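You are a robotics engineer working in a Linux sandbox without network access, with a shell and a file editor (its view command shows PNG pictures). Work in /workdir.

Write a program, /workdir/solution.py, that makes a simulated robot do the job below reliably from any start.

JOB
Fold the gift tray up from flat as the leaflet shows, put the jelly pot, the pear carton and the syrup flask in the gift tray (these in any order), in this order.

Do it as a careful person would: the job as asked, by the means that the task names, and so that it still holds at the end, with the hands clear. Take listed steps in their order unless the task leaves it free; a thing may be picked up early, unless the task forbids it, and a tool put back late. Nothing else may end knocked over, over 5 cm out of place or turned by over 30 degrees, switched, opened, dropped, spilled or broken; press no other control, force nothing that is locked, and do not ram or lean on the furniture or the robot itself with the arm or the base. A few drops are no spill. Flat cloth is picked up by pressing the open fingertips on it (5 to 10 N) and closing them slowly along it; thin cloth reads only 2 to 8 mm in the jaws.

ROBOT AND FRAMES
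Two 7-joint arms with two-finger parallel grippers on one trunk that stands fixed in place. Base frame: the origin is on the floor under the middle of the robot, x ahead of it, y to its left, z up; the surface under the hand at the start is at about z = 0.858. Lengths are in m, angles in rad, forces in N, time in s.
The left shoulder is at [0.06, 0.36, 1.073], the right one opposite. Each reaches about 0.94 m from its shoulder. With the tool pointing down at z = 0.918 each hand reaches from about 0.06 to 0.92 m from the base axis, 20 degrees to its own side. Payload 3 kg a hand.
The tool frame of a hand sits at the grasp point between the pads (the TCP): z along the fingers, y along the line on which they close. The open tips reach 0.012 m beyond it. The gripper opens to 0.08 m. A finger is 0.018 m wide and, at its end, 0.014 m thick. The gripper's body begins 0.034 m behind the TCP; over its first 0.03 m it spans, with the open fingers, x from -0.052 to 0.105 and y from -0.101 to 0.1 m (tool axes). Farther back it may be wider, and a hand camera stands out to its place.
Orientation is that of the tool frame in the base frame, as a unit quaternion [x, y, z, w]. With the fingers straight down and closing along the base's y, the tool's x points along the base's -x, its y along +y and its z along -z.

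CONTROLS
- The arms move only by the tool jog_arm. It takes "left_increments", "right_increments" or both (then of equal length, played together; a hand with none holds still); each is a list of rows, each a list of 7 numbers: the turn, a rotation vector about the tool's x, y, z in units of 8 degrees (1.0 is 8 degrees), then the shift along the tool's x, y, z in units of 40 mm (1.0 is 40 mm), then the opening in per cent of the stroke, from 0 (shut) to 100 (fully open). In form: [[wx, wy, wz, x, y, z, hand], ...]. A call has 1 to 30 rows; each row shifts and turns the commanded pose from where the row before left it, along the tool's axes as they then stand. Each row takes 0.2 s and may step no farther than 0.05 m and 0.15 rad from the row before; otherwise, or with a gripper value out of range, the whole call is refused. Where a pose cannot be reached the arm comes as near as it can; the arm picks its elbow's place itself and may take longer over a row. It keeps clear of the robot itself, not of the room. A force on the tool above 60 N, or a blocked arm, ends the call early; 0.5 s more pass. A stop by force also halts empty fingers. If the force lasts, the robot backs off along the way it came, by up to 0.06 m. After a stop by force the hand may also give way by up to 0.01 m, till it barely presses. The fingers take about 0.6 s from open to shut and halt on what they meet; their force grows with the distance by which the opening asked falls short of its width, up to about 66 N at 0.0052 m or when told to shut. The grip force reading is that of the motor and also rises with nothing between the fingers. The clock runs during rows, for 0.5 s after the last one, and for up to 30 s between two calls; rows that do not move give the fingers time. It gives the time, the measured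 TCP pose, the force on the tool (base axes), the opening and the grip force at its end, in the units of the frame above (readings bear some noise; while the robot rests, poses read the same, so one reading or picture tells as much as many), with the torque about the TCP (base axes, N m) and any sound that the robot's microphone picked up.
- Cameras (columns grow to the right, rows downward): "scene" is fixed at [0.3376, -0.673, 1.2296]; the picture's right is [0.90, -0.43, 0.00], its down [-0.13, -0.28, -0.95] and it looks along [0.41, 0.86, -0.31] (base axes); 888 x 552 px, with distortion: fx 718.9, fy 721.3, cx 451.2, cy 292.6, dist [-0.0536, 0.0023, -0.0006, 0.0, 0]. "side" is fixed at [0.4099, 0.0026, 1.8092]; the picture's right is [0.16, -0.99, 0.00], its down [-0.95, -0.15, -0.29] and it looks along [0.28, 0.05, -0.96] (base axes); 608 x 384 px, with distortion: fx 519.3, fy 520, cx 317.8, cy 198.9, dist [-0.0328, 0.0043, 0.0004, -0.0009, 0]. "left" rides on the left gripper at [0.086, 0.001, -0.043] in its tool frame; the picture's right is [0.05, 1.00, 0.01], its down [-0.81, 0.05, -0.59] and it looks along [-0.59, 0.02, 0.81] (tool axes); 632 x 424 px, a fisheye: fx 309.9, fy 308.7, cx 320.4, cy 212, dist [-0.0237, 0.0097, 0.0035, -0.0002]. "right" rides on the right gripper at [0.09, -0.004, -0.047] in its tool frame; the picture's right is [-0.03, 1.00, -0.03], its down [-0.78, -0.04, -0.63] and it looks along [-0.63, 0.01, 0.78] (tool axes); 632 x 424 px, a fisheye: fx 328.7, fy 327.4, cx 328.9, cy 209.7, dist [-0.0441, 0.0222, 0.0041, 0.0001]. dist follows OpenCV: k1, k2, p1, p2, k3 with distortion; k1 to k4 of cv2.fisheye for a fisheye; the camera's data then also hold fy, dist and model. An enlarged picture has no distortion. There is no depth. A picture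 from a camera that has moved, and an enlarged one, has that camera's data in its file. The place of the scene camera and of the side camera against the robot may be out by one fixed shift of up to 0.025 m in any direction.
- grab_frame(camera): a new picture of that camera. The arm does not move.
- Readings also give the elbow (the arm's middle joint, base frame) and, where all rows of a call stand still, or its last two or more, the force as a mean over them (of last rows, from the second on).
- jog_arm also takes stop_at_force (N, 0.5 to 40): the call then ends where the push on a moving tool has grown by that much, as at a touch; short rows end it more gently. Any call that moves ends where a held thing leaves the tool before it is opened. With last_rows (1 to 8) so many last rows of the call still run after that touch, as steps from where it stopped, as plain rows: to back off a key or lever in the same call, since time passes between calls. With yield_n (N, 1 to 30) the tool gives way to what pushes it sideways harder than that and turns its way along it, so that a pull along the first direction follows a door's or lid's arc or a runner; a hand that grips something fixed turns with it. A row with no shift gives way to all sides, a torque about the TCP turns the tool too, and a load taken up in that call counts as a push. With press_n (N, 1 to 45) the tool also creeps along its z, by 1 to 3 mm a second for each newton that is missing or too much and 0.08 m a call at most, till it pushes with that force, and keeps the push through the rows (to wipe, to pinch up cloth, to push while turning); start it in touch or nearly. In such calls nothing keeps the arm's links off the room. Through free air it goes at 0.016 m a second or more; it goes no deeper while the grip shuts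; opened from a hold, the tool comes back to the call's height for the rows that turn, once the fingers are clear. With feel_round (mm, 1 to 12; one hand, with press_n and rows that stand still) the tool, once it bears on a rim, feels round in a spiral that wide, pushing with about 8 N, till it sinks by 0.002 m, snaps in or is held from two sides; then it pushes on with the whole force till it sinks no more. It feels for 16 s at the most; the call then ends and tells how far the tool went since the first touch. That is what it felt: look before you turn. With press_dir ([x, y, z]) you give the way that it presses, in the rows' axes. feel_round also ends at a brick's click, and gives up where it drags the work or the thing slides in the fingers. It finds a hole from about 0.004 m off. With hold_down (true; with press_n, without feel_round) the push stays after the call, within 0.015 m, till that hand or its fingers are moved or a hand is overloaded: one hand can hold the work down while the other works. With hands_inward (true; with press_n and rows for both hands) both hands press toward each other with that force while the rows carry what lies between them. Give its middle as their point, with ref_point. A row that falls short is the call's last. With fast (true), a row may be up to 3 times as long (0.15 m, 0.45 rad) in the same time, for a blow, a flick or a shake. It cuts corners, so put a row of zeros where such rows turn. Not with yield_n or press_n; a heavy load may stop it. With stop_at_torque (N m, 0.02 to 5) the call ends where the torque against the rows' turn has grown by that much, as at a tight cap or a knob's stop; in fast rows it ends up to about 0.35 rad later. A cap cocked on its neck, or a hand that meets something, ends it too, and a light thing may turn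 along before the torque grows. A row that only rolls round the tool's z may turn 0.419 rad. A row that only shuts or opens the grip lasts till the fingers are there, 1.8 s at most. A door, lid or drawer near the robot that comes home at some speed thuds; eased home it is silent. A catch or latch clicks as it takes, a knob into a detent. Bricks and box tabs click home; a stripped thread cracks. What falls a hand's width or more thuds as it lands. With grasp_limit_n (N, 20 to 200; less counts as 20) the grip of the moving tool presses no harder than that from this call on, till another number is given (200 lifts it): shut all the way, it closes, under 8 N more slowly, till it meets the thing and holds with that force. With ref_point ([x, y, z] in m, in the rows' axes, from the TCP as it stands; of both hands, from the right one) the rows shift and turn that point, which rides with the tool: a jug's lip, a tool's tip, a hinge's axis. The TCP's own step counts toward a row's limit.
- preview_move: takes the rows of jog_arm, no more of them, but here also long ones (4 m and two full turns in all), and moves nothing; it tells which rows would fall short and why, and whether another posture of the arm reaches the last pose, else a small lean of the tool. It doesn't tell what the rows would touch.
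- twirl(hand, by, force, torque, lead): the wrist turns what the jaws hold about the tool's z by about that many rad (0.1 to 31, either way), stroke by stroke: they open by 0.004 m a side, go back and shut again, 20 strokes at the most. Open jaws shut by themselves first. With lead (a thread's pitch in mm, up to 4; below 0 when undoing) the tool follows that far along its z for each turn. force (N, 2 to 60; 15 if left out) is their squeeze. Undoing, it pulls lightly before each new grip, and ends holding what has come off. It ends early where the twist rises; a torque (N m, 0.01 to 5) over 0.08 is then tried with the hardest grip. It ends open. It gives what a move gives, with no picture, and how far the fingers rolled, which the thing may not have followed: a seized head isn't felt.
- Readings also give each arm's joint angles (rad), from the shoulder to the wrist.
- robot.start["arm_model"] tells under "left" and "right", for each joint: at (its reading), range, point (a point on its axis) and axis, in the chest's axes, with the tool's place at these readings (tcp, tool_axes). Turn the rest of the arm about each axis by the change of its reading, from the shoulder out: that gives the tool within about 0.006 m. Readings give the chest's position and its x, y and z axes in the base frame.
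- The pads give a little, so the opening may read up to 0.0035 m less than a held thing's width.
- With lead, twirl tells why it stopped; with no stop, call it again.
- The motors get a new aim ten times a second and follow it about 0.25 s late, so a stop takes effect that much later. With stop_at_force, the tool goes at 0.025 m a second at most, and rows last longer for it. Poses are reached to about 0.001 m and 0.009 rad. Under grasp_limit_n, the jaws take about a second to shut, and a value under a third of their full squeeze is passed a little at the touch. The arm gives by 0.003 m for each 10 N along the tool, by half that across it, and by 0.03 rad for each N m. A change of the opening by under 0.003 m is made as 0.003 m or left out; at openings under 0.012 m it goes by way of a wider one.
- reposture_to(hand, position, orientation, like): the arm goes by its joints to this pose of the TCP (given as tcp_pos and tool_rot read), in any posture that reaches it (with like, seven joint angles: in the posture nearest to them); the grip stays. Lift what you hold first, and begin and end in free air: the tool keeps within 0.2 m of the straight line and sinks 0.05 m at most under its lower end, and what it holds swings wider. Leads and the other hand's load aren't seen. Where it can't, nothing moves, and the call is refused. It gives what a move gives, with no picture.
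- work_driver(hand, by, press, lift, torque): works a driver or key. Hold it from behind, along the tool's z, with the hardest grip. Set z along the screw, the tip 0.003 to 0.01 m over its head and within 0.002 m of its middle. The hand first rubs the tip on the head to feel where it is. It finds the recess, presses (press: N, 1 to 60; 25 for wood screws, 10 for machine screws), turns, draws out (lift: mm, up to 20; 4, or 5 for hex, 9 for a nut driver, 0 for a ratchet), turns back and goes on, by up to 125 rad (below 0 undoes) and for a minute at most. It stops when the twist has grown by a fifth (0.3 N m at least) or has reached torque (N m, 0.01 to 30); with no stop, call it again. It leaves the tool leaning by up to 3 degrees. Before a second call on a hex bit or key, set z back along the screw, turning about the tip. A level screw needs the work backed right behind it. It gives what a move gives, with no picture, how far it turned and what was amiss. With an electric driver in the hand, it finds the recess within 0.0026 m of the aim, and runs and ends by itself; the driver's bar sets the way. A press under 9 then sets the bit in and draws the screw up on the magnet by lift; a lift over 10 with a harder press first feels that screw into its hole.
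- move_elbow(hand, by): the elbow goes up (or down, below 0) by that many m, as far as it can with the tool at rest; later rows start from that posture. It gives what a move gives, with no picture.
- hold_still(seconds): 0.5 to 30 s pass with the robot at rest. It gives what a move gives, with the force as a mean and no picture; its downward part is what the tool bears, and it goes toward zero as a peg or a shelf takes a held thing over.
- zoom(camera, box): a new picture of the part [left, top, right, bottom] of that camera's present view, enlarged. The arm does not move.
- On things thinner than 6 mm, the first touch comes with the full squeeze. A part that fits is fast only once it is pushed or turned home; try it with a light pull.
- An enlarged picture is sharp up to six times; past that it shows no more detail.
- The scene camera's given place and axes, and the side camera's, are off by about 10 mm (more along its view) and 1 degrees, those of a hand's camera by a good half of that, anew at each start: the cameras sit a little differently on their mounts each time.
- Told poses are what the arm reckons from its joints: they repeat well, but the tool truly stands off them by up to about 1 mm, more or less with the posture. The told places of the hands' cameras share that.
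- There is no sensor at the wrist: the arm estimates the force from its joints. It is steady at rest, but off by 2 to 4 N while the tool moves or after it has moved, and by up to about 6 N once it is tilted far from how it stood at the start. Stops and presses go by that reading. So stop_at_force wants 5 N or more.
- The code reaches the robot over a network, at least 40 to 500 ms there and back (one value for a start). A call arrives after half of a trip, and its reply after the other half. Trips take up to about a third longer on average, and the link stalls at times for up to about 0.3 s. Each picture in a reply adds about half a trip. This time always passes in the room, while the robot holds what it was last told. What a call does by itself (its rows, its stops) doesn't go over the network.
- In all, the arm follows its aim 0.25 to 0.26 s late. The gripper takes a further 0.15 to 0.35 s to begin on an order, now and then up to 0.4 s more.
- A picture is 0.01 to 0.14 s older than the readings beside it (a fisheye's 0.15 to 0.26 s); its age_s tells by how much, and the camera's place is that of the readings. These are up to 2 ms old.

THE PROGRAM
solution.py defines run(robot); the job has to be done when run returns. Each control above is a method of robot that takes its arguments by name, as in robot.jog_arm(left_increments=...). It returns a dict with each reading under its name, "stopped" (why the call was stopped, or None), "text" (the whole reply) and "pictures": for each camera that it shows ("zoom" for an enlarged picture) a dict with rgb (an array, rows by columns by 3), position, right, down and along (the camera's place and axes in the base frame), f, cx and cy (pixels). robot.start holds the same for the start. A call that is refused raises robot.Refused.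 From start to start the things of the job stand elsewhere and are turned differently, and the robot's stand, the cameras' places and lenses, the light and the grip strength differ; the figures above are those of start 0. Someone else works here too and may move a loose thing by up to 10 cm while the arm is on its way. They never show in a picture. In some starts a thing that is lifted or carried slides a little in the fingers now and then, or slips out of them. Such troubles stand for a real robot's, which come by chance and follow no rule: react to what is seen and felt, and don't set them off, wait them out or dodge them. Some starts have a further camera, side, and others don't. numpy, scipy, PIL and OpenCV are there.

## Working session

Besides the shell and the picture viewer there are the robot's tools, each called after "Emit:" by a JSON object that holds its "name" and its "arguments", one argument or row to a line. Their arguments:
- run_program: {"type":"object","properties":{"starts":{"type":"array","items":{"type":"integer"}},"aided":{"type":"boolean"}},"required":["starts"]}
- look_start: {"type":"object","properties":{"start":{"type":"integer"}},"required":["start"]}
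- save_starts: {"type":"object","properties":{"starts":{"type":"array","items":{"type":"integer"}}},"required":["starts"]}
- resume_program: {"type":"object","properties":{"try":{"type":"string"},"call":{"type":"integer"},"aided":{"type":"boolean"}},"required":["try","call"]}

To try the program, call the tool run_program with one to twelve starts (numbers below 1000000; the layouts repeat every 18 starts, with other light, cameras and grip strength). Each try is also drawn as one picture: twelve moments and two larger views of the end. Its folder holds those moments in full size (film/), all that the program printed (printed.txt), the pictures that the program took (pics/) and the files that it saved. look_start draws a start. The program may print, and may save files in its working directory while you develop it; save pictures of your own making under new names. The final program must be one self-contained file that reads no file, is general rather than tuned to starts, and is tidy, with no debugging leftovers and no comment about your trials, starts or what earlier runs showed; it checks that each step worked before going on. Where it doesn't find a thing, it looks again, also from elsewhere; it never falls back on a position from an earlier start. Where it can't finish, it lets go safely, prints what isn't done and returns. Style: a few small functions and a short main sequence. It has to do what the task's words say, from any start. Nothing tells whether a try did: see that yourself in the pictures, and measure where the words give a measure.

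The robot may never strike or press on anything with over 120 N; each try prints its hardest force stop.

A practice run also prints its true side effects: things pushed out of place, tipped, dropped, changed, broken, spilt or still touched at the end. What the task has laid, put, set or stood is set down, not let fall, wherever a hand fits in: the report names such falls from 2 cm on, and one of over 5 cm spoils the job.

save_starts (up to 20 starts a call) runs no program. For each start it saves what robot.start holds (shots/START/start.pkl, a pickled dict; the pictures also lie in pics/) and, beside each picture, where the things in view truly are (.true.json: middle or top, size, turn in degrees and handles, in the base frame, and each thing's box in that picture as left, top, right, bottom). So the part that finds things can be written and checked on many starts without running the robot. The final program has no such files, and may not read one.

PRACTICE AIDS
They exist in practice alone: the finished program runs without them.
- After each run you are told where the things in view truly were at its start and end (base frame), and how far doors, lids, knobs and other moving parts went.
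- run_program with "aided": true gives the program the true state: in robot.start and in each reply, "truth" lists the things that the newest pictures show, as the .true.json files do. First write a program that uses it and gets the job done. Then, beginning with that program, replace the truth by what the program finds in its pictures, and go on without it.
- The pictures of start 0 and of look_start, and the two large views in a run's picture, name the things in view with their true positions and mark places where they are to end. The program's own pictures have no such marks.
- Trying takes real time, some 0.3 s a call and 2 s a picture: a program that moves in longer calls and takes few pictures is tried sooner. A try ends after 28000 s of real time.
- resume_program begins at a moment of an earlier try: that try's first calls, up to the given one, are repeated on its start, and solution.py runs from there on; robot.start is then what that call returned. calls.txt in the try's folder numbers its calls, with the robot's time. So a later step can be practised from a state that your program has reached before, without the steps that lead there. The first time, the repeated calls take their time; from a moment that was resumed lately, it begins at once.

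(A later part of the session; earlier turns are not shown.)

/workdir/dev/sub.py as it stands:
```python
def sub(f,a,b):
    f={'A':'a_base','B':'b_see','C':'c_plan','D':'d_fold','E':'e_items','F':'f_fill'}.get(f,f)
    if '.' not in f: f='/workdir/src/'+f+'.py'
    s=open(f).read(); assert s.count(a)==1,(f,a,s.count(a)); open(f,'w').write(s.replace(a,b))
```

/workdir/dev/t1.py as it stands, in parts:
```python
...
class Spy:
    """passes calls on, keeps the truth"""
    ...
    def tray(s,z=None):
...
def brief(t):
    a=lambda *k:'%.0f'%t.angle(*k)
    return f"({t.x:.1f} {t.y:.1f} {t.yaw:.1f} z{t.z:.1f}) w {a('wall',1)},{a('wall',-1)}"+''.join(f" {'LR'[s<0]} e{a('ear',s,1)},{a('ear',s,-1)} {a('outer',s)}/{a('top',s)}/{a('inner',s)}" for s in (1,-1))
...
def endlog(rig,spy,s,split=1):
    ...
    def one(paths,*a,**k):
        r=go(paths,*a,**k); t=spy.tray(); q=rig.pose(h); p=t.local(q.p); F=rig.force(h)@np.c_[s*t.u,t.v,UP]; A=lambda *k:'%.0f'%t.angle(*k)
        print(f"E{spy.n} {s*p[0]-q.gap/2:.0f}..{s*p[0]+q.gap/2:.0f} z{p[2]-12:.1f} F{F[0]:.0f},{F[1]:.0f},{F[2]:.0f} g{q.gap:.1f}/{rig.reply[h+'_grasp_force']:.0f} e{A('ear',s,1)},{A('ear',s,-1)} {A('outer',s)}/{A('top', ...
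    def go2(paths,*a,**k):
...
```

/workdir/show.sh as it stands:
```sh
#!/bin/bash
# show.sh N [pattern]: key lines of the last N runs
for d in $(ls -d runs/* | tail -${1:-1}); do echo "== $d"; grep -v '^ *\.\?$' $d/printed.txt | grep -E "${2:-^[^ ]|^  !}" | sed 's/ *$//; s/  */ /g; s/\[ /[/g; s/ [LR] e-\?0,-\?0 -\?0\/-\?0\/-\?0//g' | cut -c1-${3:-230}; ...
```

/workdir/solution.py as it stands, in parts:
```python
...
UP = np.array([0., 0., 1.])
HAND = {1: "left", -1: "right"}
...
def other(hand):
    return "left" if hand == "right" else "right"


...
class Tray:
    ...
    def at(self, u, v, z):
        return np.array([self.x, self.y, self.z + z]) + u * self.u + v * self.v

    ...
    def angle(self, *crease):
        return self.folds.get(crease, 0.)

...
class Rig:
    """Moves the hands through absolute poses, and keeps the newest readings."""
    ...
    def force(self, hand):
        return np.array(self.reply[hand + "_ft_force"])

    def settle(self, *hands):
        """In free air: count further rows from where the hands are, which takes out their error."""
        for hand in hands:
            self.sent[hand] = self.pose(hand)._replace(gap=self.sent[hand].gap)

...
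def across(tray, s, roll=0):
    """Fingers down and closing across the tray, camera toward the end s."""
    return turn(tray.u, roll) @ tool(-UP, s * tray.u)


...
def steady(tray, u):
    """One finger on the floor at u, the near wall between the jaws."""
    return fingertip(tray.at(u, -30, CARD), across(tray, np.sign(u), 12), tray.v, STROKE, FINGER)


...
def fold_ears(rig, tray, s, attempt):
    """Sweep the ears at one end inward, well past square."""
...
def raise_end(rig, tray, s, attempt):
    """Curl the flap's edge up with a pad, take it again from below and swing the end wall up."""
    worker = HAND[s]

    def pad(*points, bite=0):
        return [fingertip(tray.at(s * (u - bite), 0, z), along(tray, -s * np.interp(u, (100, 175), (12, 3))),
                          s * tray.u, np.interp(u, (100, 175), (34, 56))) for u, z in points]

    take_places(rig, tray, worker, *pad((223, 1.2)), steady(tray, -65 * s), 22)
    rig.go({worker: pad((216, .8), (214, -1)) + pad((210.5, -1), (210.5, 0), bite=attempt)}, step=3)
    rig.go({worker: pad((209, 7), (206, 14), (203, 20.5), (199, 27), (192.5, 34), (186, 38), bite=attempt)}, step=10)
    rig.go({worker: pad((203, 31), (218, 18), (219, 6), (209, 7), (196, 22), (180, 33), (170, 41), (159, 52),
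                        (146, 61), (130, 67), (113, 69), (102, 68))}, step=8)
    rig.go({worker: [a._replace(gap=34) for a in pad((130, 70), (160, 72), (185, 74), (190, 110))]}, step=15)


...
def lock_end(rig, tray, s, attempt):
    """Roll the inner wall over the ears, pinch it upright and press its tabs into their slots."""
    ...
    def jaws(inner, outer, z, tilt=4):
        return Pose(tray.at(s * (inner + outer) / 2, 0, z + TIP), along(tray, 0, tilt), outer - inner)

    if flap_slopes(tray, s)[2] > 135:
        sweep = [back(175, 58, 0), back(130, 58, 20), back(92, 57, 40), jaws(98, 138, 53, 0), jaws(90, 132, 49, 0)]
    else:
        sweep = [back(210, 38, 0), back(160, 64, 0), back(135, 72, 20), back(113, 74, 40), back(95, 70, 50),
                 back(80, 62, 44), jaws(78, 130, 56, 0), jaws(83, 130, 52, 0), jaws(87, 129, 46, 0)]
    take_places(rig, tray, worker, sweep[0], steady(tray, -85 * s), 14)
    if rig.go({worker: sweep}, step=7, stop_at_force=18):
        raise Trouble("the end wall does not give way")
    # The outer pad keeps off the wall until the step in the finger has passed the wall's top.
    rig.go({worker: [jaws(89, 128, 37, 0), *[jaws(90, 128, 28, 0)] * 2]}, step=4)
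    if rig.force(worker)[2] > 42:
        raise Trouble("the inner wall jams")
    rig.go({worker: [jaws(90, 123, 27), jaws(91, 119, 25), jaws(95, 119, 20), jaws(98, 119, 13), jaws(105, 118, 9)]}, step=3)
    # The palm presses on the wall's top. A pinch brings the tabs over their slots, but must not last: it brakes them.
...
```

View /workdir/runs/073_start1/film.png

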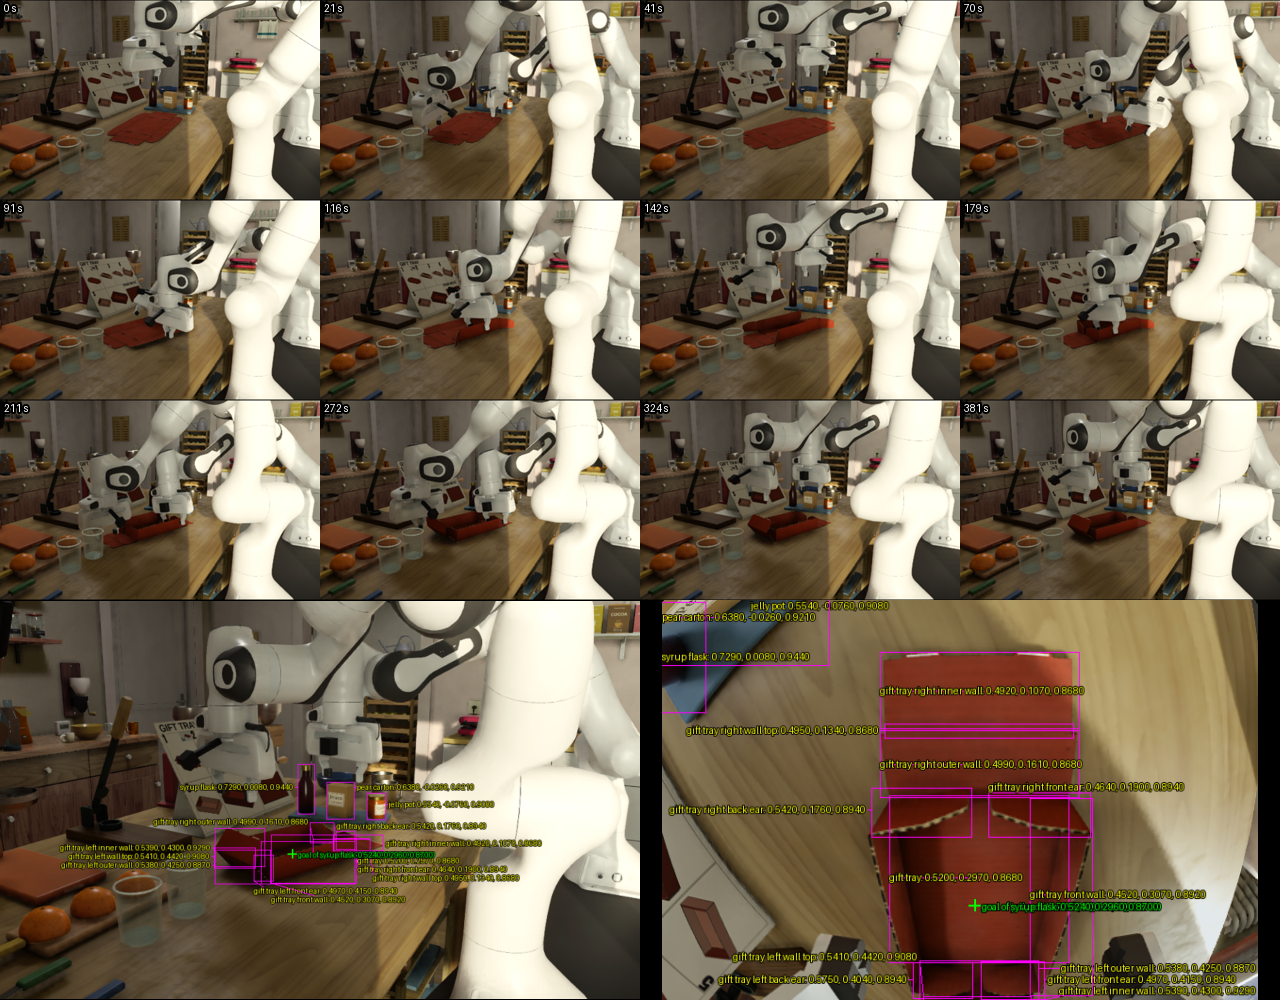

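```bash
cd /workdir && cat > dev/t3.py <<'EOF'
def arms(rig,tag=''):
    r=rig.reply; print(tag,*[f"{h[0]} q{np.degrees(r[h+'_joint angles']).round().astype(int)} e{(1000*np.array(r[h+'_elbow'])).round().astype(int)}" for h in HAND.values()])
def run(robot):
    spy=Spy(robot); rig=Rig(spy); spy.grab_frame(camera='left'); spy.grab_frame(camera='right'); t=spy.tray(); t.z+=.6
    go=rig.go
    def go2(*a,**k):
        try: return go(*a,**k)
        finally: arms(rig,spy.n)
    rig.go=go2; arms(rig,'start')
    def look():
        rig.look({"left": (t.at(140, 0, 170), across(t, 1)),"right": (t.at(-140, 0, 170), across(t, -1))}); r=spy.tray(t.z); print(brief(r)); return r
    try:
        r=rig.reply
        rig.reply=spy.reposture_to(hand='left',position=r['left_tcp_pos'],orientation=r['left_tool_rot'],like=[0,-.2,0,2.17,0,1.18,r['left_joint angles'][6]]); arms(rig,'rep'); print(rig.reply['text'][:200])
        rig.settle('left')
        if t.angle('ear',-1,-1)<50:
            fold_ears(rig,t,-1,0); t=look(); raise_end(rig,t,1,0); t=look()
        lock_end(rig,t,1,0); t=look(); rig.clicked=False
        raise_end(rig,t,-1,0); t=look(); lock_end(rig,t,-1,0); look()
    except Trouble as e: print('TROUBLE',e)
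    finally: print(' '*3000+'.')
EOF
python3 - <<'EOF'
exec(open('/workdir/dev/sub.py').read())
sub('D','steady(tray, -65 * s), 22)','steady(tray, -65 * s), 19)')
EOF
cat src/*.py dev/t1.py dev/t3.py > solution.py
```

```text
(no output)
```

Emit:
{"name": "resume_program", "arguments": {
  "try": "073_start4",
  "call": 80,
  "aided": true
}}

```text
start 4: the program ran to its end; ended at 217 s after 9 calls; force stops 0; side effects: gift tray is still touched; picture: runs/074_start4/film.png
truly, at the start (base frame, m): gift tray middle [0.735, 0.206, 0.857], turned 65.0 degrees; jelly pot middle [0.551, -0.071, 0.899], turned -104.0 degrees; gift tray inside top [0.732, 0.208, 0.859], turned 65.0 degrees; pear carton middle [0.633, -0.087, 0.912], turned -139.0 degrees; syrup flask middle [0.704, -0.12, 0.931], turned -46.0 degrees; hazelnut cup middle [0.58, -0.33, 0.893], turned -176.0 degrees; gift tray right board middle [0.627, -0.096, 0.862], turned -106.0 degrees; gift tray back wall middle [0.653, 0.244, 0.857], turned to 0.0 degrees (shut 90.0, open 0.0); gift tray right back ear middle [0.713, 0.37, 0.857], turned to 0.0 degrees (shut 90.0, open 0.0); juice glass middle [0.744, 0.541, 0.898], turned 78.0 degrees; gift tray right outer wall middle [0.794, 0.331, 0.857], turned to 0.0 degrees (shut 90.0, open 0.0); gift tray right wall top middle [0.805, 0.355, 0.857], turned to 0.0 degrees (shut 90.0, open 0.0); gift tray left back ear middle [0.596, 0.118, 0.857], turned to 0.0 degrees (shut 90.0, open 0.0); gift tray right inner wall middle [0.816, 0.38, 0.857], turned to 0.0 degrees (shut 90.0, open 0.0); oat cup middle [0.598, -0.469, 0.893], turned -160.0 degrees; gift tray left inner wall middle [0.654, 0.032, 0.857], turned to 0.0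 degrees (shut 90.0, open 0.0)
truly, at the end (base frame, m): gift tray middle [0.522, 0.306, 0.857], turned 77.0 degrees; jelly pot middle [0.551, -0.071, 0.899], turned -104.0 degrees; gift tray inside top [0.518, 0.307, 0.859], turned 77.0 degrees; pear carton middle [0.633, -0.087, 0.912], turned -139.0 degrees; syrup flask middle [0.704, -0.12, 0.931], turned -46.0 degrees; gift tray right back ear middle [0.509, 0.426, 0.883], turned to 81.2 degrees (shut 90.0, open 0.0); gift tray left back ear middle [0.407, 0.196, 0.878], turned to -39.4 degrees (shut 90.0, open 0.0); gift tray back wall middle [0.455, 0.321, 0.881], turned to 84.3 degrees (shut 90.0, open 0.0); gift tray right outer wall middle [0.553, 0.44, 0.857], turned to 0.0 degrees (shut 90.0, open 0.0); gift tray right wall top middle [0.559, 0.466, 0.857], turned to 0.0 degrees (shut 90.0, open 0.0); gift tray right front ear middle [0.587, 0.408, 0.882], turned to 81.0 degrees (shut 90.0, open 0.0); gift tray left outer wall middle [0.491, 0.172, 0.857], turned to 0.0 degrees (shut 90.0, open 0.0); gift tray left wall top middle [0.485, 0.145, 0.857], turned to -0.0 degrees (shut 90.0, open 0.0); gift tray right inner wall middle [0.565, 0.492, 0.857], turned to 0.0 degrees (shut 90.0, open 0.0); gift tray left inner wall middle [0.479, 0.119, 0.857], turned to 0.0 degrees (shut 90.0, open 0.0); gift tray left front ear middle [0.535, 0.185, 0.882], turned to 80.4 degrees (shut 90.0, open 0.0)
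truly, parts that move: gift tray back wall turns from 90 (shut) to 0 (open) degrees: 0 at the start, -0.1 to 161.1 on the way, 84.3 at the end; gift tray right back ear turns from 90 (shut) to 0 (open) degrees: 0 at the start, -78.9 to 157.1 on the way, 81.2 at the end; gift tray right outer wall turns from 90 (shut) to 0 (open) degrees: 0 at the start, 0 to 0.2 on the way, 0 at the end; gift tray right wall top turns from 90 (shut) to 0 (open) degrees: 0 at the start, 0 to 0 on the way, 0 at the end; gift tray left back ear turns from 90 (shut) to 0 (open) degrees: 0 at the start, -78.9 to 0.1 on the way, -39.4 at the end; gift tray right inner wall turns from 90 (shut) to 0 (open) degrees: 0 at the start, 0 to 0 on the way, 0 at the end; gift tray left inner wall turns from 90 (shut) to 0 (open) degrees: 0 at the start, 0 to 0 on the way, 0 at the end; gift tray left wall top turns from 90 (shut) to 0 (open) degrees: 0 at the start, 0 to 0 on the way, -0 at the end
                                                                                                                                                                                                                                                                                                                                                                                                                                                                                                                                                                                                                                                                                                                                                                                                                                                                                                                                                                                                                                                                                                                                                                                                                                                                                                                                                                                                                                                                         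                                                                                                                                                                                                                                                                                                                                                                                                                                                                                                                                                                                                                                                                                                                                                                                                                                                                                                                                                                                                                                                                                                                         .
```

```bash
cd /workdir && ./show.sh 1 '^[^ ]|^  !' 170
```

```text
== runs/074_start4
start l q[-118 14 111 131 -16 55 -100] e[105 439 1387] r q[48 25 4 90 -1 64 -25] e[198 -201 1323]
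rep l q[-13 -5 3 131 0 54 -112] e[115 367 1395] r q[48 25 4 90 -1 64 -25] e[198 -201 1323]
time: 200.2
left_tcp_pos: [0.5547, 0.4416, 1.0264]
left_tool_rot: [0.783, 0.622, 0.002, -0.002]
left_ft_force: [-0.2, -1.4, 0.6]
left_wrist_torque: [0.07, 0.04, -0.23]
left_finger_gap: 0.08
left_grasp
4 l q[-5 -2 0 147 -5 46 -104] e[132 366 1392] r q[43 47 3 65 -2 68 -32] e[269 -163 1229]
5 l q[-5 1 0 149 -5 40 -104] e[149 368 1387] r q[43 48 3 66 -3 66 -32] e[271 -160 1222]
6 l q[-6 1 0 149 -5 40 -104] e[149 368 1387] r q[42 50 3 67 -3 63 -32] e[276 -158 1210]
7 l q[-6 1 0 149 -5 40 -104] e[149 368 1387] r q[48 48 3 72 -2 60 -26] e[250 -141 1223]
8 l q[-6 1 0 149 -5 40 -104] e[149 368 1387] r q[45 34 3 90 -2 56 -29] e[232 -184 1288]
 ! 9 right hand out of reach, approached as far as the arm can: row 9 (row 9: the arm would meet the other arm; short by 0.009 m and 0.0 rad)
9 l q[-6 1 0 149 -5 40 -104] e[149 368 1387] r q[54 29 7 99 -4 52 -15] e[185 -172 1309]
TROUBLE a pose is out of reach
```

```bash
cd /workdir && python3 - <<'EOF'
exec(open('/workdir/dev/sub.py').read())
s=open('dev/t3.py').read()
a=s.index("        rig.reply=spy.reposture_to"); b=s.index("        rig.settle('left')")
s=s[:a]+"        rig.reply=spy.move_elbow(hand='left',by=-.06); arms(rig,'elbow')\n"+s[b:]
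open('dev/t3.py','w').write(s)
EOF
cat src/*.py dev/t1.py dev/t3.py > solution.py
```

```text
(no output)
```

Emit:
{"name": "resume_program", "arguments": {
  "try": "073_start4",
  "call": 80,
  "aided": true
}}

```text
start 4: the program ran to its end; ended at 396 s after 71 calls; force stops 0; side effects: none; picture: runs/075_start4/film.png
truly, at the start (base frame, m): gift tray middle [0.735, 0.206, 0.857], turned 65.0 degrees; jelly pot middle [0.551, -0.071, 0.899], turned -104.0 degrees; gift tray inside top [0.732, 0.208, 0.859], turned 65.0 degrees; pear carton middle [0.633, -0.087, 0.912], turned -139.0 degrees; syrup flask middle [0.704, -0.12, 0.931], turned -46.0 degrees; hazelnut cup middle [0.58, -0.33, 0.893], turned -176.0 degrees; gift tray right board middle [0.627, -0.096, 0.862], turned -106.0 degrees; gift tray back wall middle [0.653, 0.244, 0.857], turned to 0.0 degrees (shut 90.0, open 0.0); gift tray right back ear middle [0.713, 0.37, 0.857], turned to 0.0 degrees (shut 90.0, open 0.0); juice glass middle [0.744, 0.541, 0.898], turned 78.0 degrees; gift tray right outer wall middle [0.794, 0.331, 0.857], turned to 0.0 degrees (shut 90.0, open 0.0); gift tray right wall top middle [0.805, 0.355, 0.857], turned to 0.0 degrees (shut 90.0, open 0.0); gift tray left back ear middle [0.596, 0.118, 0.857], turned to 0.0 degrees (shut 90.0, open 0.0); gift tray right inner wall middle [0.816, 0.38, 0.857], turned to 0.0 degrees (shut 90.0, open 0.0); oat cup middle [0.598, -0.469, 0.893], turned -160.0 degrees; gift tray left inner wall middle [0.654, 0.032, 0.857], turned to 0.0 degrees (shut 90.0, open 0.0)
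truly, at the end (base frame, m): gift tray middle [0.533, 0.309, 0.857], turned 77.0 degrees; jelly pot middle [0.551, -0.071, 0.899], turned -104.0 degrees; gift tray inside top [0.529, 0.31, 0.859], turned 77.0 degrees; pear carton middle [0.633, -0.087, 0.912], turned -139.0 degrees; syrup flask middle [0.704, -0.12, 0.931], turned -46.0 degrees; gift tray left inner wall middle [0.505, 0.193, 0.907], turned to 74.7 degrees (shut 90.0, open 0.0); gift tray right wall top middle [0.558, 0.417, 0.905], turned to 89.5 degrees (shut 90.0, open 0.0); gift tray left wall top middle [0.5, 0.171, 0.899], turned to 39.9 degrees (shut 90.0, open 0.0); gift tray right outer wall middle [0.559, 0.42, 0.881], turned to 89.4 degrees (shut 90.0, open 0.0); gift tray right inner wall middle [0.557, 0.413, 0.882], turned to 89.6 degrees (shut 90.0, open 0.0); gift tray left outer wall middle [0.503, 0.185, 0.876], turned to 52.1 degrees (shut 90.0, open 0.0); gift tray right back ear middle [0.521, 0.425, 0.881], turned to 89.6 degrees (shut 90.0, open 0.0); gift tray left back ear middle [0.47, 0.209, 0.881], turned to 86.0 degrees (shut 90.0, open 0.0); gift tray right front ear middle [0.595, 0.408, 0.881], turned to 89.6 degrees (shut 90.0, open 0.0); gift tray left front ear middle [0.544, 0.192, 0.881], turned to 86.0 degrees (shut 90.0, open 0.0); gift tray back wall middle [0.467, 0.325, 0.881], turned to 88.3 degrees (shut 90.0, open 0.0)
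truly, parts that move: gift tray back wall turns from 90 (shut) to 0 (open) degrees: 0 at the start, 0 to 88.3 on the way, 88.3 at the end; gift tray right back ear turns from 90 (shut) to 0 (open) degrees: 0 at the start, 0 to 90.3 on the way, 89.6 at the end; gift tray right outer wall turns from 90 (shut) to 0 (open) degrees: 0 at the start, -0.1 to 90.6 on the way, 89.4 at the end; gift tray right wall top turns from 90 (shut) to 0 (open) degrees: 0 at the start, 0 to 91.2 on the way, 89.5 at the end; gift tray left back ear turns from 90 (shut) to 0 (open) degrees: 0 at the start, -39.4 to 158.4 on the way, 86 at the end; gift tray right inner wall turns from 90 (shut) to 0 (open) degrees: 0 at the start, 0 to 126.7 on the way, 89.6 at the end; gift tray left inner wall turns from 90 (shut) to 0 (open) degrees: 0 at the start, 0 to 132 on the way, 74.7 at the end; gift tray right front ear turns from 90 (shut) to 0 (open) degrees: 81 at the start, 81 to 90.3 on the way, 89.6 at the end
                                                                                                                                                                                                                                                                                                                                                                                                                                                                                                                                                                                                                                                                                                                                                                                                                                                                                                                                                                                                                                                                                                                                                                                                                                                                                                                                                                                                                                                 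                                                                                                                                                                                                                                                                                                                                                                                                                                                                                                                                                                                                                                                                                                                                                                                                                                                                                                                                                                                                                                                                                                                                                 .
```

```bash
cd /workdir && ./show.sh 1 '^[^ ]|^  !' 170
```

```text
== runs/075_start4
start l q[-118 14 111 131 -16 55 -100] e[105 439 1387] r q[48 25 4 90 -1 64 -25] e[198 -201 1323]
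elbow l q[-104 34 101 129 -38 64 -85] e[100 539 1343] r q[48 25 4 90 -1 64 -25] e[198 -201 1323]
4 l q[-99 30 92 145 -40 57 -78] e[118 524 1349] r q[43 47 3 65 -3 68 -32] e[269 -163 1228]
5 l q[-93 29 85 146 -43 52 -77] e[133 523 1347] r q[42 48 3 67 -2 65 -32] e[271 -162 1225]
6 l q[-93 28 85 146 -43 52 -77] e[133 522 1347] r q[42 50 3 68 -2 62 -32] e[276 -158 1212]
7 l q[-93 28 85 146 -43 52 -77] e[133 522 1347] r q[48 48 3 72 -2 60 -25] e[249 -141 1224]
8 l q[-93 28 85 146 -43 52 -77] e[133 522 1347] r q[45 34 3 90 -2 56 -29] e[231 -185 1289]
9 l q[-93 28 85 146 -43 52 -77] e[133 522 1347] r q[54 32 7 100 -4 48 -14] e[190 -161 1297]
10 l q[-93 28 85 146 -43 52 -77] e[133 522 1347] r q[52 42 4 83 -3 55 -20] e[222 -142 1254]
11 l q[-93 28 85 146 -43 52 -77] e[134 522 1347] r q[49 27 5 102 -3 51 -21] e[196 -189 1316]
12 l q[-112 36 113 139 -35 74 -79] e[70 535 1349] r q[49 22 6 98 -2 60 -21] e[182 -208 1335]
13 l q[-104 32 101 129 -35 63 -87] e[101 527 1351] r q[47 26 5 90 -2 65 -25] e[200 -202 1322]
(523.4 305.8 -13.0 z856.1) w 86,84 L e81,81 0/0/0 R e80,81 0/-0/0
16 l q[-75 25 59 130 -29 41 -9] e[172 509 1341] r q[51 44 8 77 6 63 -23] e[228 -136 1242]
17 l q[-72 28 55 130 -32 40 -7] e[183 518 1331] r q[51 46 8 79 5 59 -22] e[229 -131 1234]
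18 l q[-71 27 55 131 -32 39 -6] e[184 514 1333] r q[51 46 8 79 5 59 -22] e[229 -132 1234]
19 l q[-78 20 65 133 -25 42 -8] e[164 483 1357] r q[51 46 8 79 5 59 -22] e[229 -132 1234]
20 l q[-89 19 82 136 -11 46 -11] e[144 471 1368] r q[51 46 8 79 5 59 -22] e[229 -132 1234]
21 l q[-95 12 83 131 -12 50 -17] e[136 441 1380] r q[51 46 8 79 5 59 -22] e[229 -131 1234]
22 l q[-105 10 94 129 -10 54 -18] e[126 432 1385] r q[50 39 10 71 6 74 -21] e[220 -151 1267]
23 l q[-103 32 100 129 -37 64 -86] e[103 531 1348] r q[46 26 6 89 -3 65 -25] e[202 -202 1321]
(525.6 306.2 -13.0 z856.1) w 84,84 L e81,81 33/4/36 R e80,81 0/-0/0
26 l q[-79 23 62 127 -28 46 -11] e[162 502 1349] r q[49 41 9 83 6 61 -24] e[226 -148 1258]
27 l q[-77 25 60 127 -32 44 -8] e[168 512 1341] r q[50 43 8 85 5 57 -23] e[227 -143 1251]
28 l q[-78 16 71 138 -23 39 -3] e[159 452 1370] r q[50 43 8 85 5 56 -23] e[227 -143 1251]
29 l q[-73 18 65 138 -27 37 0] e[170 465 1362] r q[50 43 8 85 5 56 -23] e[227 -143 1251]
30 l q[-67 22 59 135 -31 42 3] e[187 477 1350] r q[50 43 8 85 5 56 -23] e[228 -143 1250]
32 l q[-66 23 58 135 -32 40 4] e[189 479 1348] r q[49 43 9 84 5 57 -24] e[230 -143 1249]
33 l q[-66 22 58 135 -32 40 4] e[189 479 1348] r q[49 43 9 84 5 57 -24] e[230 -143 1249]
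34 l q[-66 22 58 135 -32 39 4] e[189 479 1349] r q[49 43 9 84 5 57 -24] e[230 -143 1249]
 ! 35 heard: click, click
35 l q[-65 23 57 135 -33 39 4] e[191 479 1348] r q[49 43 9 84 5 57 -24] e[230 -143 1249]
36 l q[-65 23 57 135 -33 39 5] e[191 479 1348] r q[49 43 9 84 5 57 -24] e[230 -143 1248]
37 l q[-65 22 58 134 -32 41 4] e[191 477 1348] r q[49 43 9 84 5 57 -24] e[229 -143 1249]
38 l q[-108 11 104 131 -15 57 -8] e[123 425 1387] r q[48 36 10 77 6 73 -23] e[218 -165 1282]
39 l q[-102 35 100 128 -39 64 -84] e[104 541 1341] r q[45 27 6 88 -3 66 -25] e[206 -200 1317]
(528.0 309.6 -12.8 z856.1) w 88,88 L e90,90 89/90/90 R e80,81 0/-0/0
42 l q[-97 29 92 144 -39 57 -77] e[124 519 1351] r q[54 28 -6 109 7 41 57] e[196 -188 1315]
43 l q[-92 28 84 147 -43 49 -76] e[136 518 1348] r q[54 30 -6 109 7 39 56] e[202 -181 1306]
44 l q[-92 28 84 147 -43 49 -76] e[136 518 1348] r q[54 31 -6 106 6 41 57] e[205 -175 1300]
45 l q[-92 28 84 146 -43 49 -75] e[136 518 1348] r q[55 31 -6 100 5 47 59] e[201 -175 1302]
46 l q[-92 28 84 146 -43 48 -76] e[136 518 1348] r q[54 36 -2 89 9 45 59] e[213 -159 1280]
47 l q[-92 28 84 146 -43 48 -76] e[136 518 1348] r q[54 25 -5 99 4 54 60] e[188 -197 1325]
48 l q[-111 36 112 139 -35 74 -78] e[76 536 1348] r q[54 23 -5 97 4 57 60] e[184 -203 1332]
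49 l q[-103 32 100 128 -36 63 -86] e[104 531 1348] r q[45 27 6 87 -3 66 -25] e[207 -198 1316]
(530.2 309.4 -13.0 z856.1) w 87,88 L e90,90 89/90/90 R e82,82 32/1/36
52 l q[-96 26 89 143 -36 56 -81] e[127 507 1357] r q[51 22 -4 112 2 47 58] e[186 -214 1336]
53 l q[-91 26 82 145 -40 49 -80] e[139 509 1352] r q[51 23 -4 113 2 44 59] e[191 -208 1331]
54 l q[-91 26 82 145 -40 49 -80] e[139 509 1353] r q[55 39 -4 84 3 56 63] e[217 -147 1265]
55 l q[-91 26 82 145 -40 49 -80] e[139 509 1353] r q[55 41 -4 85 3 54 63] e[219 -144 1260]
56 l q[-91 26 82 145 -40 49 -80] e[139 510 1352] r q[53 43 -2 83 6 56 61] e[229 -143 1249]
57 l q[-91 26 82 144 -40 49 -80] e[140 510 1352] r q[53 43 -2 84 6 54 61] e[230 -143 1248]
58 l q[-91 26 81 144 -40 49 -80] e[140 510 1352] r q[53 43 -2 84 6 54 61] e[229 -142 1248]
59 l q[-91 26 81 144 -40 49 -80] e[140 510 1352] r q[53 43 -2 84 6 53 61] e[229 -143 1248]
60 l q[-91 26 81 144 -40 49 -80] e[140 510 1352] r q[53 43 -2 84 6 53 61] e[229 -142 1248]
61 l q[-91 26 81 144 -40 49 -80] e[140 510 1352] r q[53 43 -2 85 5 52 61] e[229 -142 1249]
62 l q[-91 26 81 144 -40 49 -80] e[140 510 1352] r q[53 43 -2 85 6 52 61] e[229 -143 1249]
63 l q[-91 26 81 144 -40 49 -80] e[140 510 1352] r q[53 43 -2 85 6 52 61] e[229 -143 1249]
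64 l q[-91 26 81 144 -40 49 -80] e[140 510 1352] r q[53 43 -3 85 5 52 61] e[228 -142 1249]
65 l q[-90 26 81 144 -40 49 -80] e[140 510 1352] r q[53 43 -3 85 5 52 61] e[228 -142 1248]
66 l q[-90 26 81 144 -40 49 -80] e[140 510 1352] r q[53 43 -3 85 5 52 61] e[228 -142 1248]
67 l q[-91 26 81 144 -40 49 -80] e[140 509 1352] r q[52 43 -2 83 6 55 61] e[230 -143 1247]
68 l q[-112 33 112 138 -33 72 -82] e[75 524 1355] r q[52 34 -2 78 5 69 62] e[213 -167 1287]
69 l q[-105 28 100 129 -32 60 -89] e[105 510 1359] r q[42 27 11 87 -6 66 -23] e[212 -203 1316]
(532.2 309.6 -13.2 z856.1) w 87,88 L e90,90 89/90/90 R e86,86 52/40/75
```

```bash
cd /workdir && sed -n '128,134p' runs/075_start4/calls.txt; cat > dev/t3.py <<'EOF'
def run(robot):
    spy=Spy(robot); rig=Rig(spy); spy.grab_frame(camera='left'); spy.grab_frame(camera='right'); t=spy.tray(); t.z+=.6
    def look():
        rig.look({"left": (t.at(140, 0, 170), across(t, 1)),"right": (t.at(-140, 0, 170), across(t, -1))}); r=spy.tray(t.z); print(brief(r)); return r
    try:
        print(brief(t))
        for k in range(2):
            go=endlog(rig,spy,-1,0); lock_end(rig,t,-1,k); rig.go=go; t=look()
            if rig.clicked: break
    except Trouble as e: print('TROUBLE',e)
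    finally: print(' '*3000+'.')
EOF
cat src/*.py dev/t1.py dev/t3.py > solution.py
```

```text
128 328.8 s jog_arm
129 332.8 s jog_arm
130 333.1 s grab_frame
131 333.6 s grab_frame
132 337.8 s jog_arm
133 340.5 s jog_arm
134 347.8 s jog_arm
```

Emit:
{"name": "resume_program", "arguments": {
  "try": "075_start4",
  "call": 131,
  "aided": true
}}

```text
start 4: the program ran to its end; ended at 354 s after 7 calls; force stops 1, the hardest at 60 N; side effects: gift tray is still touched; gift tray left side is still touched; gift tray left inner is still touched; picture: runs/076_start4/film.png
truly, at the start (base frame, m): gift tray middle [0.735, 0.206, 0.857], turned 65.0 degrees; jelly pot middle [0.551, -0.071, 0.899], turned -104.0 degrees; gift tray inside top [0.732, 0.208, 0.859], turned 65.0 degrees; pear carton middle [0.633, -0.087, 0.912], turned -139.0 degrees; syrup flask middle [0.704, -0.12, 0.931], turned -46.0 degrees; hazelnut cup middle [0.58, -0.33, 0.893], turned -176.0 degrees; gift tray right board middle [0.627, -0.096, 0.862], turned -106.0 degrees; gift tray back wall middle [0.653, 0.244, 0.857], turned to 0.0 degrees (shut 90.0, open 0.0); gift tray right back ear middle [0.713, 0.37, 0.857], turned to 0.0 degrees (shut 90.0, open 0.0); juice glass middle [0.744, 0.541, 0.898], turned 78.0 degrees; gift tray right outer wall middle [0.794, 0.331, 0.857], turned to 0.0 degrees (shut 90.0, open 0.0); gift tray right wall top middle [0.805, 0.355, 0.857], turned to 0.0 degrees (shut 90.0, open 0.0); gift tray left back ear middle [0.596, 0.118, 0.857], turned to 0.0 degrees (shut 90.0, open 0.0); gift tray right inner wall middle [0.816, 0.38, 0.857], turned to 0.0 degrees (shut 90.0, open 0.0); oat cup middle [0.598, -0.469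, 0.893], turned -160.0 degrees; gift tray left inner wall middle [0.654, 0.032, 0.857], turned to 0.0 degrees (shut 90.0, open 0.0)
truly, at the end (base frame, m): gift tray middle [0.532, 0.309, 0.857], turned 77.0 degrees; jelly pot middle [0.551, -0.071, 0.899], turned -104.0 degrees; gift tray inside top [0.528, 0.31, 0.859], turned 77.0 degrees; pear carton middle [0.633, -0.087, 0.912], turned -139.0 degrees; syrup flask middle [0.704, -0.12, 0.931], turned -46.0 degrees; gift tray left inner wall middle [0.508, 0.209, 0.888], turned to 133.2 degrees (shut 90.0, open 0.0); gift tray left outer wall middle [0.506, 0.199, 0.881], turned to 90.6 degrees (shut 90.0, open 0.0); gift tray left wall top middle [0.506, 0.201, 0.908], turned to 28.7 degrees (shut 90.0, open 0.0); gift tray left back ear middle [0.47, 0.211, 0.881], turned to 90.1 degrees (shut 90.0, open 0.0); gift tray left front ear middle [0.544, 0.193, 0.881], turned to 90.1 degrees (shut 90.0, open 0.0); gift tray right back ear middle [0.52, 0.425, 0.881], turned to 89.5 degrees (shut 90.0, open 0.0); gift tray right inner wall middle [0.557, 0.413, 0.882], turned to 89.6 degrees (shut 90.0, open 0.0); gift tray right outer wall middle [0.558, 0.42, 0.881], turned to 89.4 degrees (shut 90.0, open 0.0); gift tray back wall middle [0.467, 0.325, 0.881], turned to 88.1 degrees (shut 90.0, open 0.0); gift tray right wall top middle [0.557, 0.416, 0.905], turned to 89.5 degrees (shut 90.0, open 0.0); gift tray right front ear middle [0.594, 0.407, 0.881], turned to 89.5 degrees (shut 90.0, open 0.0)
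truly, parts that move: gift tray back wall turns from 90 (shut) to 0 (open) degrees: 0 at the start, 0 to 88.1 on the way, 88.1 at the end; gift tray right back ear turns from 90 (shut) to 0 (open) degrees: 0 at the start, 0 to 90.3 on the way, 89.5 at the end; gift tray right outer wall turns from 90 (shut) to 0 (open) degrees: 0 at the start, -0.1 to 90.6 on the way, 89.4 at the end; gift tray right wall top turns from 90 (shut) to 0 (open) degrees: 0 at the start, 0 to 91.2 on the way, 89.5 at the end; gift tray left back ear turns from 90 (shut) to 0 (open) degrees: 0 at the start, -39.4 to 158.4 on the way, 90.1 at the end; gift tray right inner wall turns from 90 (shut) to 0 (open) degrees: 0 at the start, 0 to 126.7 on the way, 89.6 at the end; gift tray left inner wall turns from 90 (shut) to 0 (open) degrees: 0 at the start, 0 to 133.5 on the way, 133.2 at the end; gift tray right front ear turns from 90 (shut) to 0 (open) degrees: 81 at the start, 81 to 90.3 on the way, 89.5 at the end
                                                                                                                                                                                                                                                                                                                                                                                                                                                                                                                                                                                                                                                                                                                                                                                                                                                                                                                                                                                                                                                                                                                                                                                                                                                                                                                                                                                                                                            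                                                                                                                                                                                                                                                                                                                                                                                                                                                                                                                                                                                                                                                                                                                                                                                                                                                                                                                                                                                                                                                                                                                                                      .
```

```bash
cd /workdir && ./show.sh 1 '^[^ ]|^  !' 170
```

```text
== runs/076_start4
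(530.0 309.0 -13.0 z856.1) w 0,88 L e90,90 89/90/90 R e82,82 32/1/36
E3 225..225 z59.3 F-1,-1,2 g0.0/19 e82,82 32/1/36
E4 224..224 z38.3 F1,-2,3 g0.0/19 e82,82 32/1/36
E5 87..128 z47.3 F-0,1,4 g41.5/0 e89,89 83/13/102
E6 88..127 z30.2 F-1,-1,6 g38.9/1 e89,89 88/11/130
 ! 7 stopped in row 9 (left hand): the force on the tool passed its limit at 60 N (the readings are from after the stop); the commanded pose is now the measured one
TROUBLE stopped in row 9 (left hand): the force on the tool passed its limit at 60 N (the readings are from after the stop); the commanded pose is now the measured one
```

```bash
cd /workdir && python3 - <<'EOF'
exec(open('/workdir/dev/sub.py').read())
sub('D','steady(tray, -85 * s), 14)','steady(tray, -72 * s), 14)')
sub('dev/t1.py',"{A('inner',s)}\"); return r","{A('inner',s)} H{rig.force(other(h))@np.c_[s*t.u,t.v,UP]} {t.x:.1f} {t.y:.1f}\"); return r")
EOF
cat src/*.py dev/t1.py dev/t3.py > solution.py
```

```text
(no output)
```

Emit:
{"name": "resume_program", "arguments": {
  "try": "075_start4",
  "call": 131,
  "aided": true
}}

```text
start 4: the program ran to its end; ended at 354 s after 7 calls; force stops 1, the hardest at 60 N; side effects: gift tray is still touched; gift tray left side is still touched; gift tray left inner is still touched; picture: runs/077_start4/film.png
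truly, at the start (base frame, m): gift tray middle [0.735, 0.206, 0.857], turned 65.0 degrees; jelly pot middle [0.551, -0.071, 0.899], turned -104.0 degrees; gift tray inside top [0.732, 0.208, 0.859], turned 65.0 degrees; pear carton middle [0.633, -0.087, 0.912], turned -139.0 degrees; syrup flask middle [0.704, -0.12, 0.931], turned -46.0 degrees; hazelnut cup middle [0.58, -0.33, 0.893], turned -176.0 degrees; gift tray right board middle [0.627, -0.096, 0.862], turned -106.0 degrees; gift tray back wall middle [0.653, 0.244, 0.857], turned to 0.0 degrees (shut 90.0, open 0.0); gift tray right back ear middle [0.713, 0.37, 0.857], turned to 0.0 degrees (shut 90.0, open 0.0); juice glass middle [0.744, 0.541, 0.898], turned 78.0 degrees; gift tray right outer wall middle [0.794, 0.331, 0.857], turned to 0.0 degrees (shut 90.0, open 0.0); gift tray right wall top middle [0.805, 0.355, 0.857], turned to 0.0 degrees (shut 90.0, open 0.0); gift tray left back ear middle [0.596, 0.118, 0.857], turned to 0.0 degrees (shut 90.0, open 0.0); gift tray right inner wall middle [0.816, 0.38, 0.857], turned to 0.0 degrees (shut 90.0, open 0.0); oat cup middle [0.598, -0.469, 0.893], turned -160.0 degrees; gift tray left inner wall middle [0.654, 0.032, 0.857], turned to 0.0 degrees (shut 90.0, open 0.0)
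truly, at the end (base frame, m): gift tray middle [0.532, 0.309, 0.857], turned 77.0 degrees; jelly pot middle [0.551, -0.071, 0.899], turned -104.0 degrees; gift tray inside top [0.528, 0.31, 0.859], turned 77.0 degrees; pear carton middle [0.633, -0.087, 0.912], turned -139.0 degrees; syrup flask middle [0.704, -0.12, 0.931], turned -46.0 degrees; gift tray left inner wall middle [0.508, 0.209, 0.888], turned to 132.2 degrees (shut 90.0, open 0.0); gift tray left outer wall middle [0.506, 0.199, 0.881], turned to 90.6 degrees (shut 90.0, open 0.0); gift tray left wall top middle [0.506, 0.201, 0.908], turned to 31.9 degrees (shut 90.0, open 0.0); gift tray left back ear middle [0.47, 0.21, 0.881], turned to 90.1 degrees (shut 90.0, open 0.0); gift tray left front ear middle [0.543, 0.193, 0.881], turned to 90.1 degrees (shut 90.0, open 0.0); gift tray back wall middle [0.466, 0.324, 0.881], turned to 88.1 degrees (shut 90.0, open 0.0); gift tray right inner wall middle [0.556, 0.412, 0.882], turned to 89.6 degrees (shut 90.0, open 0.0); gift tray right outer wall middle [0.557, 0.419, 0.881], turned to 89.4 degrees (shut 90.0, open 0.0); gift tray right wall top middle [0.557, 0.416, 0.905], turned to 89.5 degrees (shut 90.0, open 0.0); gift tray right front ear middle [0.594, 0.407, 0.881], turned to 89.5 degrees (shut 90.0, open 0.0); gift tray front wall middle [0.597, 0.293, 0.881], turned to 88.1 degrees (shut 90.0, open 0.0)
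truly, parts that move: gift tray back wall turns from 90 (shut) to 0 (open) degrees: 0 at the start, 0 to 88.1 on the way, 88.1 at the end; gift tray right back ear turns from 90 (shut) to 0 (open) degrees: 0 at the start, 0 to 89.5 on the way, 89.5 at the end; gift tray right outer wall turns from 90 (shut) to 0 (open) degrees: 0 at the start, 0 to 89.4 on the way, 89.4 at the end; gift tray right wall top turns from 90 (shut) to 0 (open) degrees: 0 at the start, 0 to 89.5 on the way, 89.5 at the end; gift tray left back ear turns from 90 (shut) to 0 (open) degrees: 0 at the start, 0 to 90.1 on the way, 90.1 at the end; gift tray right inner wall turns from 90 (shut) to 0 (open) degrees: 0 at the start, 0 to 89.6 on the way, 89.6 at the end; gift tray left inner wall turns from 90 (shut) to 0 (open) degrees: 0 at the start, 0 to 132.2 on the way, 132.2 at the end; gift tray left wall top turns from 90 (shut) to 0 (open) degrees: 1.4 at the start, 1.4 to 31.9 on the way, 31.9 at the end
                                                                                                                                                                                                                                                                                                                                                                                                                                                                                                                                                                                                                                                                                                                                                                                                                                                                                                                                                                                                                                                                                                                                                                                                                                                                                                                                                                                                                                                     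                                                                                                                                                                                                                                                                                                                                                                                                                                                                                                                                                                                                                                                                                                                                                                                                                                                                                                                                                                                                                                                                                                                                             .
```

```bash
cd /workdir && ./show.sh 1 '^[^ ]|^  !' 170
```

```text
== runs/077_start4
(530.0 309.0 -13.0 z856.1) w 0,88 L e90,90 89/90/90 R e82,82 32/1/36
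E3 225..225 z58.9 F-1,-1,2 g0.0/20 e82,82 32/1/36 H[1.2 -0.8 0.5] 530.0 309.0
E4 224..224 z38.0 F1,-2,2 g0.0/19 e82,82 32/1/36 H[2.3 -16.4 39.9] 531.0 309.0
E5 86..127 z47.6 F-0,-0,4 g41.5/0 e89,89 84/13/102 H[1.9 -14.6 39.5] 531.0 309.0
E6 88..127 z29.0 F-1,-0,6 g38.9/1 e89,89 88/12/130 H[1.9 -14.5 39.3] 531.0 309.0
 ! 7 stopped in row 9 (left hand): the force on the tool passed its limit at 60 N (the readings are from after the stop); the commanded pose is now the measured one
TROUBLE stopped in row 9 (left hand): the force on the tool passed its limit at 60 N (the readings are from after the stop); the commanded pose is now the measured one
```

```bash
cd /workdir && sed -i 's/endlog(rig,spy,-1,0)/endlog(rig,spy,-1,1)/' dev/t3.py && cat src/*.py dev/t1.py dev/t3.py > solution.py
```

```text
(no output)
```

Emit:
{"name": "resume_program", "arguments": {
  "try": "075_start4",
  "call": 131,
  "aided": true
}}

```text
start 4: the program ran to its end; ended at 461 s after 67 calls; force stops 1, the hardest at 60 N; side effects: gift tray is still touched; gift tray left inner is still touched; picture: runs/078_start4/film.png
truly, at the start (base frame, m): gift tray middle [0.735, 0.206, 0.857], turned 65.0 degrees; jelly pot middle [0.551, -0.071, 0.899], turned -104.0 degrees; gift tray inside top [0.732, 0.208, 0.859], turned 65.0 degrees; pear carton middle [0.633, -0.087, 0.912], turned -139.0 degrees; syrup flask middle [0.704, -0.12, 0.931], turned -46.0 degrees; hazelnut cup middle [0.58, -0.33, 0.893], turned -176.0 degrees; gift tray right board middle [0.627, -0.096, 0.862], turned -106.0 degrees; gift tray back wall middle [0.653, 0.244, 0.857], turned to 0.0 degrees (shut 90.0, open 0.0); gift tray right back ear middle [0.713, 0.37, 0.857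], turned to 0.0 degrees (shut 90.0, open 0.0); juice glass middle [0.744, 0.541, 0.898], turned 78.0 degrees; gift tray right outer wall middle [0.794, 0.331, 0.857], turned to 0.0 degrees (shut 90.0, open 0.0); gift tray right wall top middle [0.805, 0.355, 0.857], turned to 0.0 degrees (shut 90.0, open 0.0); gift tray left back ear middle [0.596, 0.118, 0.857], turned to 0.0 degrees (shut 90.0, open 0.0); gift tray right inner wall middle [0.816, 0.38, 0.857], turned to 0.0 degrees (shut 90.0, open 0.0); oat cup middle [0.598, -0.469, 0.893], turned -160.0 degrees; gift tray left inner wall middle [0.654, 0.032, 0.857], turned to 0.0 degrees (shut 90.0, open 0.0)
truly, at the end (base frame, m): gift tray middle [0.539, 0.312, 0.857], turned 76.0 degrees; jelly pot middle [0.551, -0.071, 0.899], turned -104.0 degrees; gift tray inside top [0.535, 0.312, 0.859], turned 76.0 degrees; pear carton middle [0.633, -0.087, 0.912], turned -139.0 degrees; syrup flask middle [0.704, -0.12, 0.931], turned -46.0 degrees; gift tray left inner wall middle [0.51, 0.194, 0.901], turned to 11.9 degrees (shut 90.0, open 0.0); gift tray left wall top middle [0.505, 0.17, 0.891], turned to 105.6 degrees (shut 90.0, open 0.0); gift tray left outer wall middle [0.508, 0.184, 0.873], turned to 41.7 degrees (shut 90.0, open 0.0); gift tray left back ear middle [0.476, 0.211, 0.881], turned to 84.8 degrees (shut 90.0, open 0.0); gift tray left front ear middle [0.549, 0.193, 0.881], turned to 84.7 degrees (shut 90.0, open 0.0); gift tray back wall middle [0.474, 0.327, 0.881], turned to 88.5 degrees (shut 90.0, open 0.0); gift tray right inner wall middle [0.564, 0.415, 0.882], turned to 89.7 degrees (shut 90.0, open 0.0); gift tray right outer wall middle [0.566, 0.422, 0.881], turned to 89.4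 degrees (shut 90.0, open 0.0); gift tray right wall top middle [0.565, 0.419, 0.905], turned to 89.5 degrees (shut 90.0, open 0.0); gift tray right front ear middle [0.602, 0.41, 0.881], turned to 89.6 degrees (shut 90.0, open 0.0); gift tray front wall middle [0.604, 0.296, 0.881], turned to 88.5 degrees (shut 90.0, open 0.0)
truly, parts that move: gift tray back wall turns from 90 (shut) to 0 (open) degrees: 0 at the start, 0 to 88.5 on the way, 88.5 at the end; gift tray right back ear turns from 90 (shut) to 0 (open) degrees: 0 at the start, 0 to 89.6 on the way, 89.6 at the end; gift tray right outer wall turns from 90 (shut) to 0 (open) degrees: 0 at the start, 0 to 89.4 on the way, 89.4 at the end; gift tray right wall top turns from 90 (shut) to 0 (open) degrees: 0 at the start, 0 to 89.5 on the way, 89.5 at the end; gift tray left back ear turns from 90 (shut) to 0 (open) degrees: 0 at the start, 0 to 100.6 on the way, 84.8 at the end; gift tray right inner wall turns from 90 (shut) to 0 (open) degrees: 0 at the start, 0 to 89.7 on the way, 89.7 at the end; gift tray left inner wall turns from 90 (shut) to 0 (open) degrees: 0 at the start, -20.5 to 140.4 on the way, 11.9 at the end; gift tray left wall top turns from 90 (shut) to 0 (open) degrees: 1.4 at the start, 1.4 to 129.7 on the way, 105.6 at the end
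                                                                                                                                                                                                                                                                                                                                                                                                                                                                                                                                                                                                                                                                                                                                                                                                                                                                                                                                                                                                                                                                                                                                                                                                                                                                                                                                                                                                                                                                                                                                                                                                                                                                                                                                                                                                                                                                                                                                                                                                                                                                                                                                                                                                                                                                                                                                                                                                                                                                                                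                                                                                                  .
```

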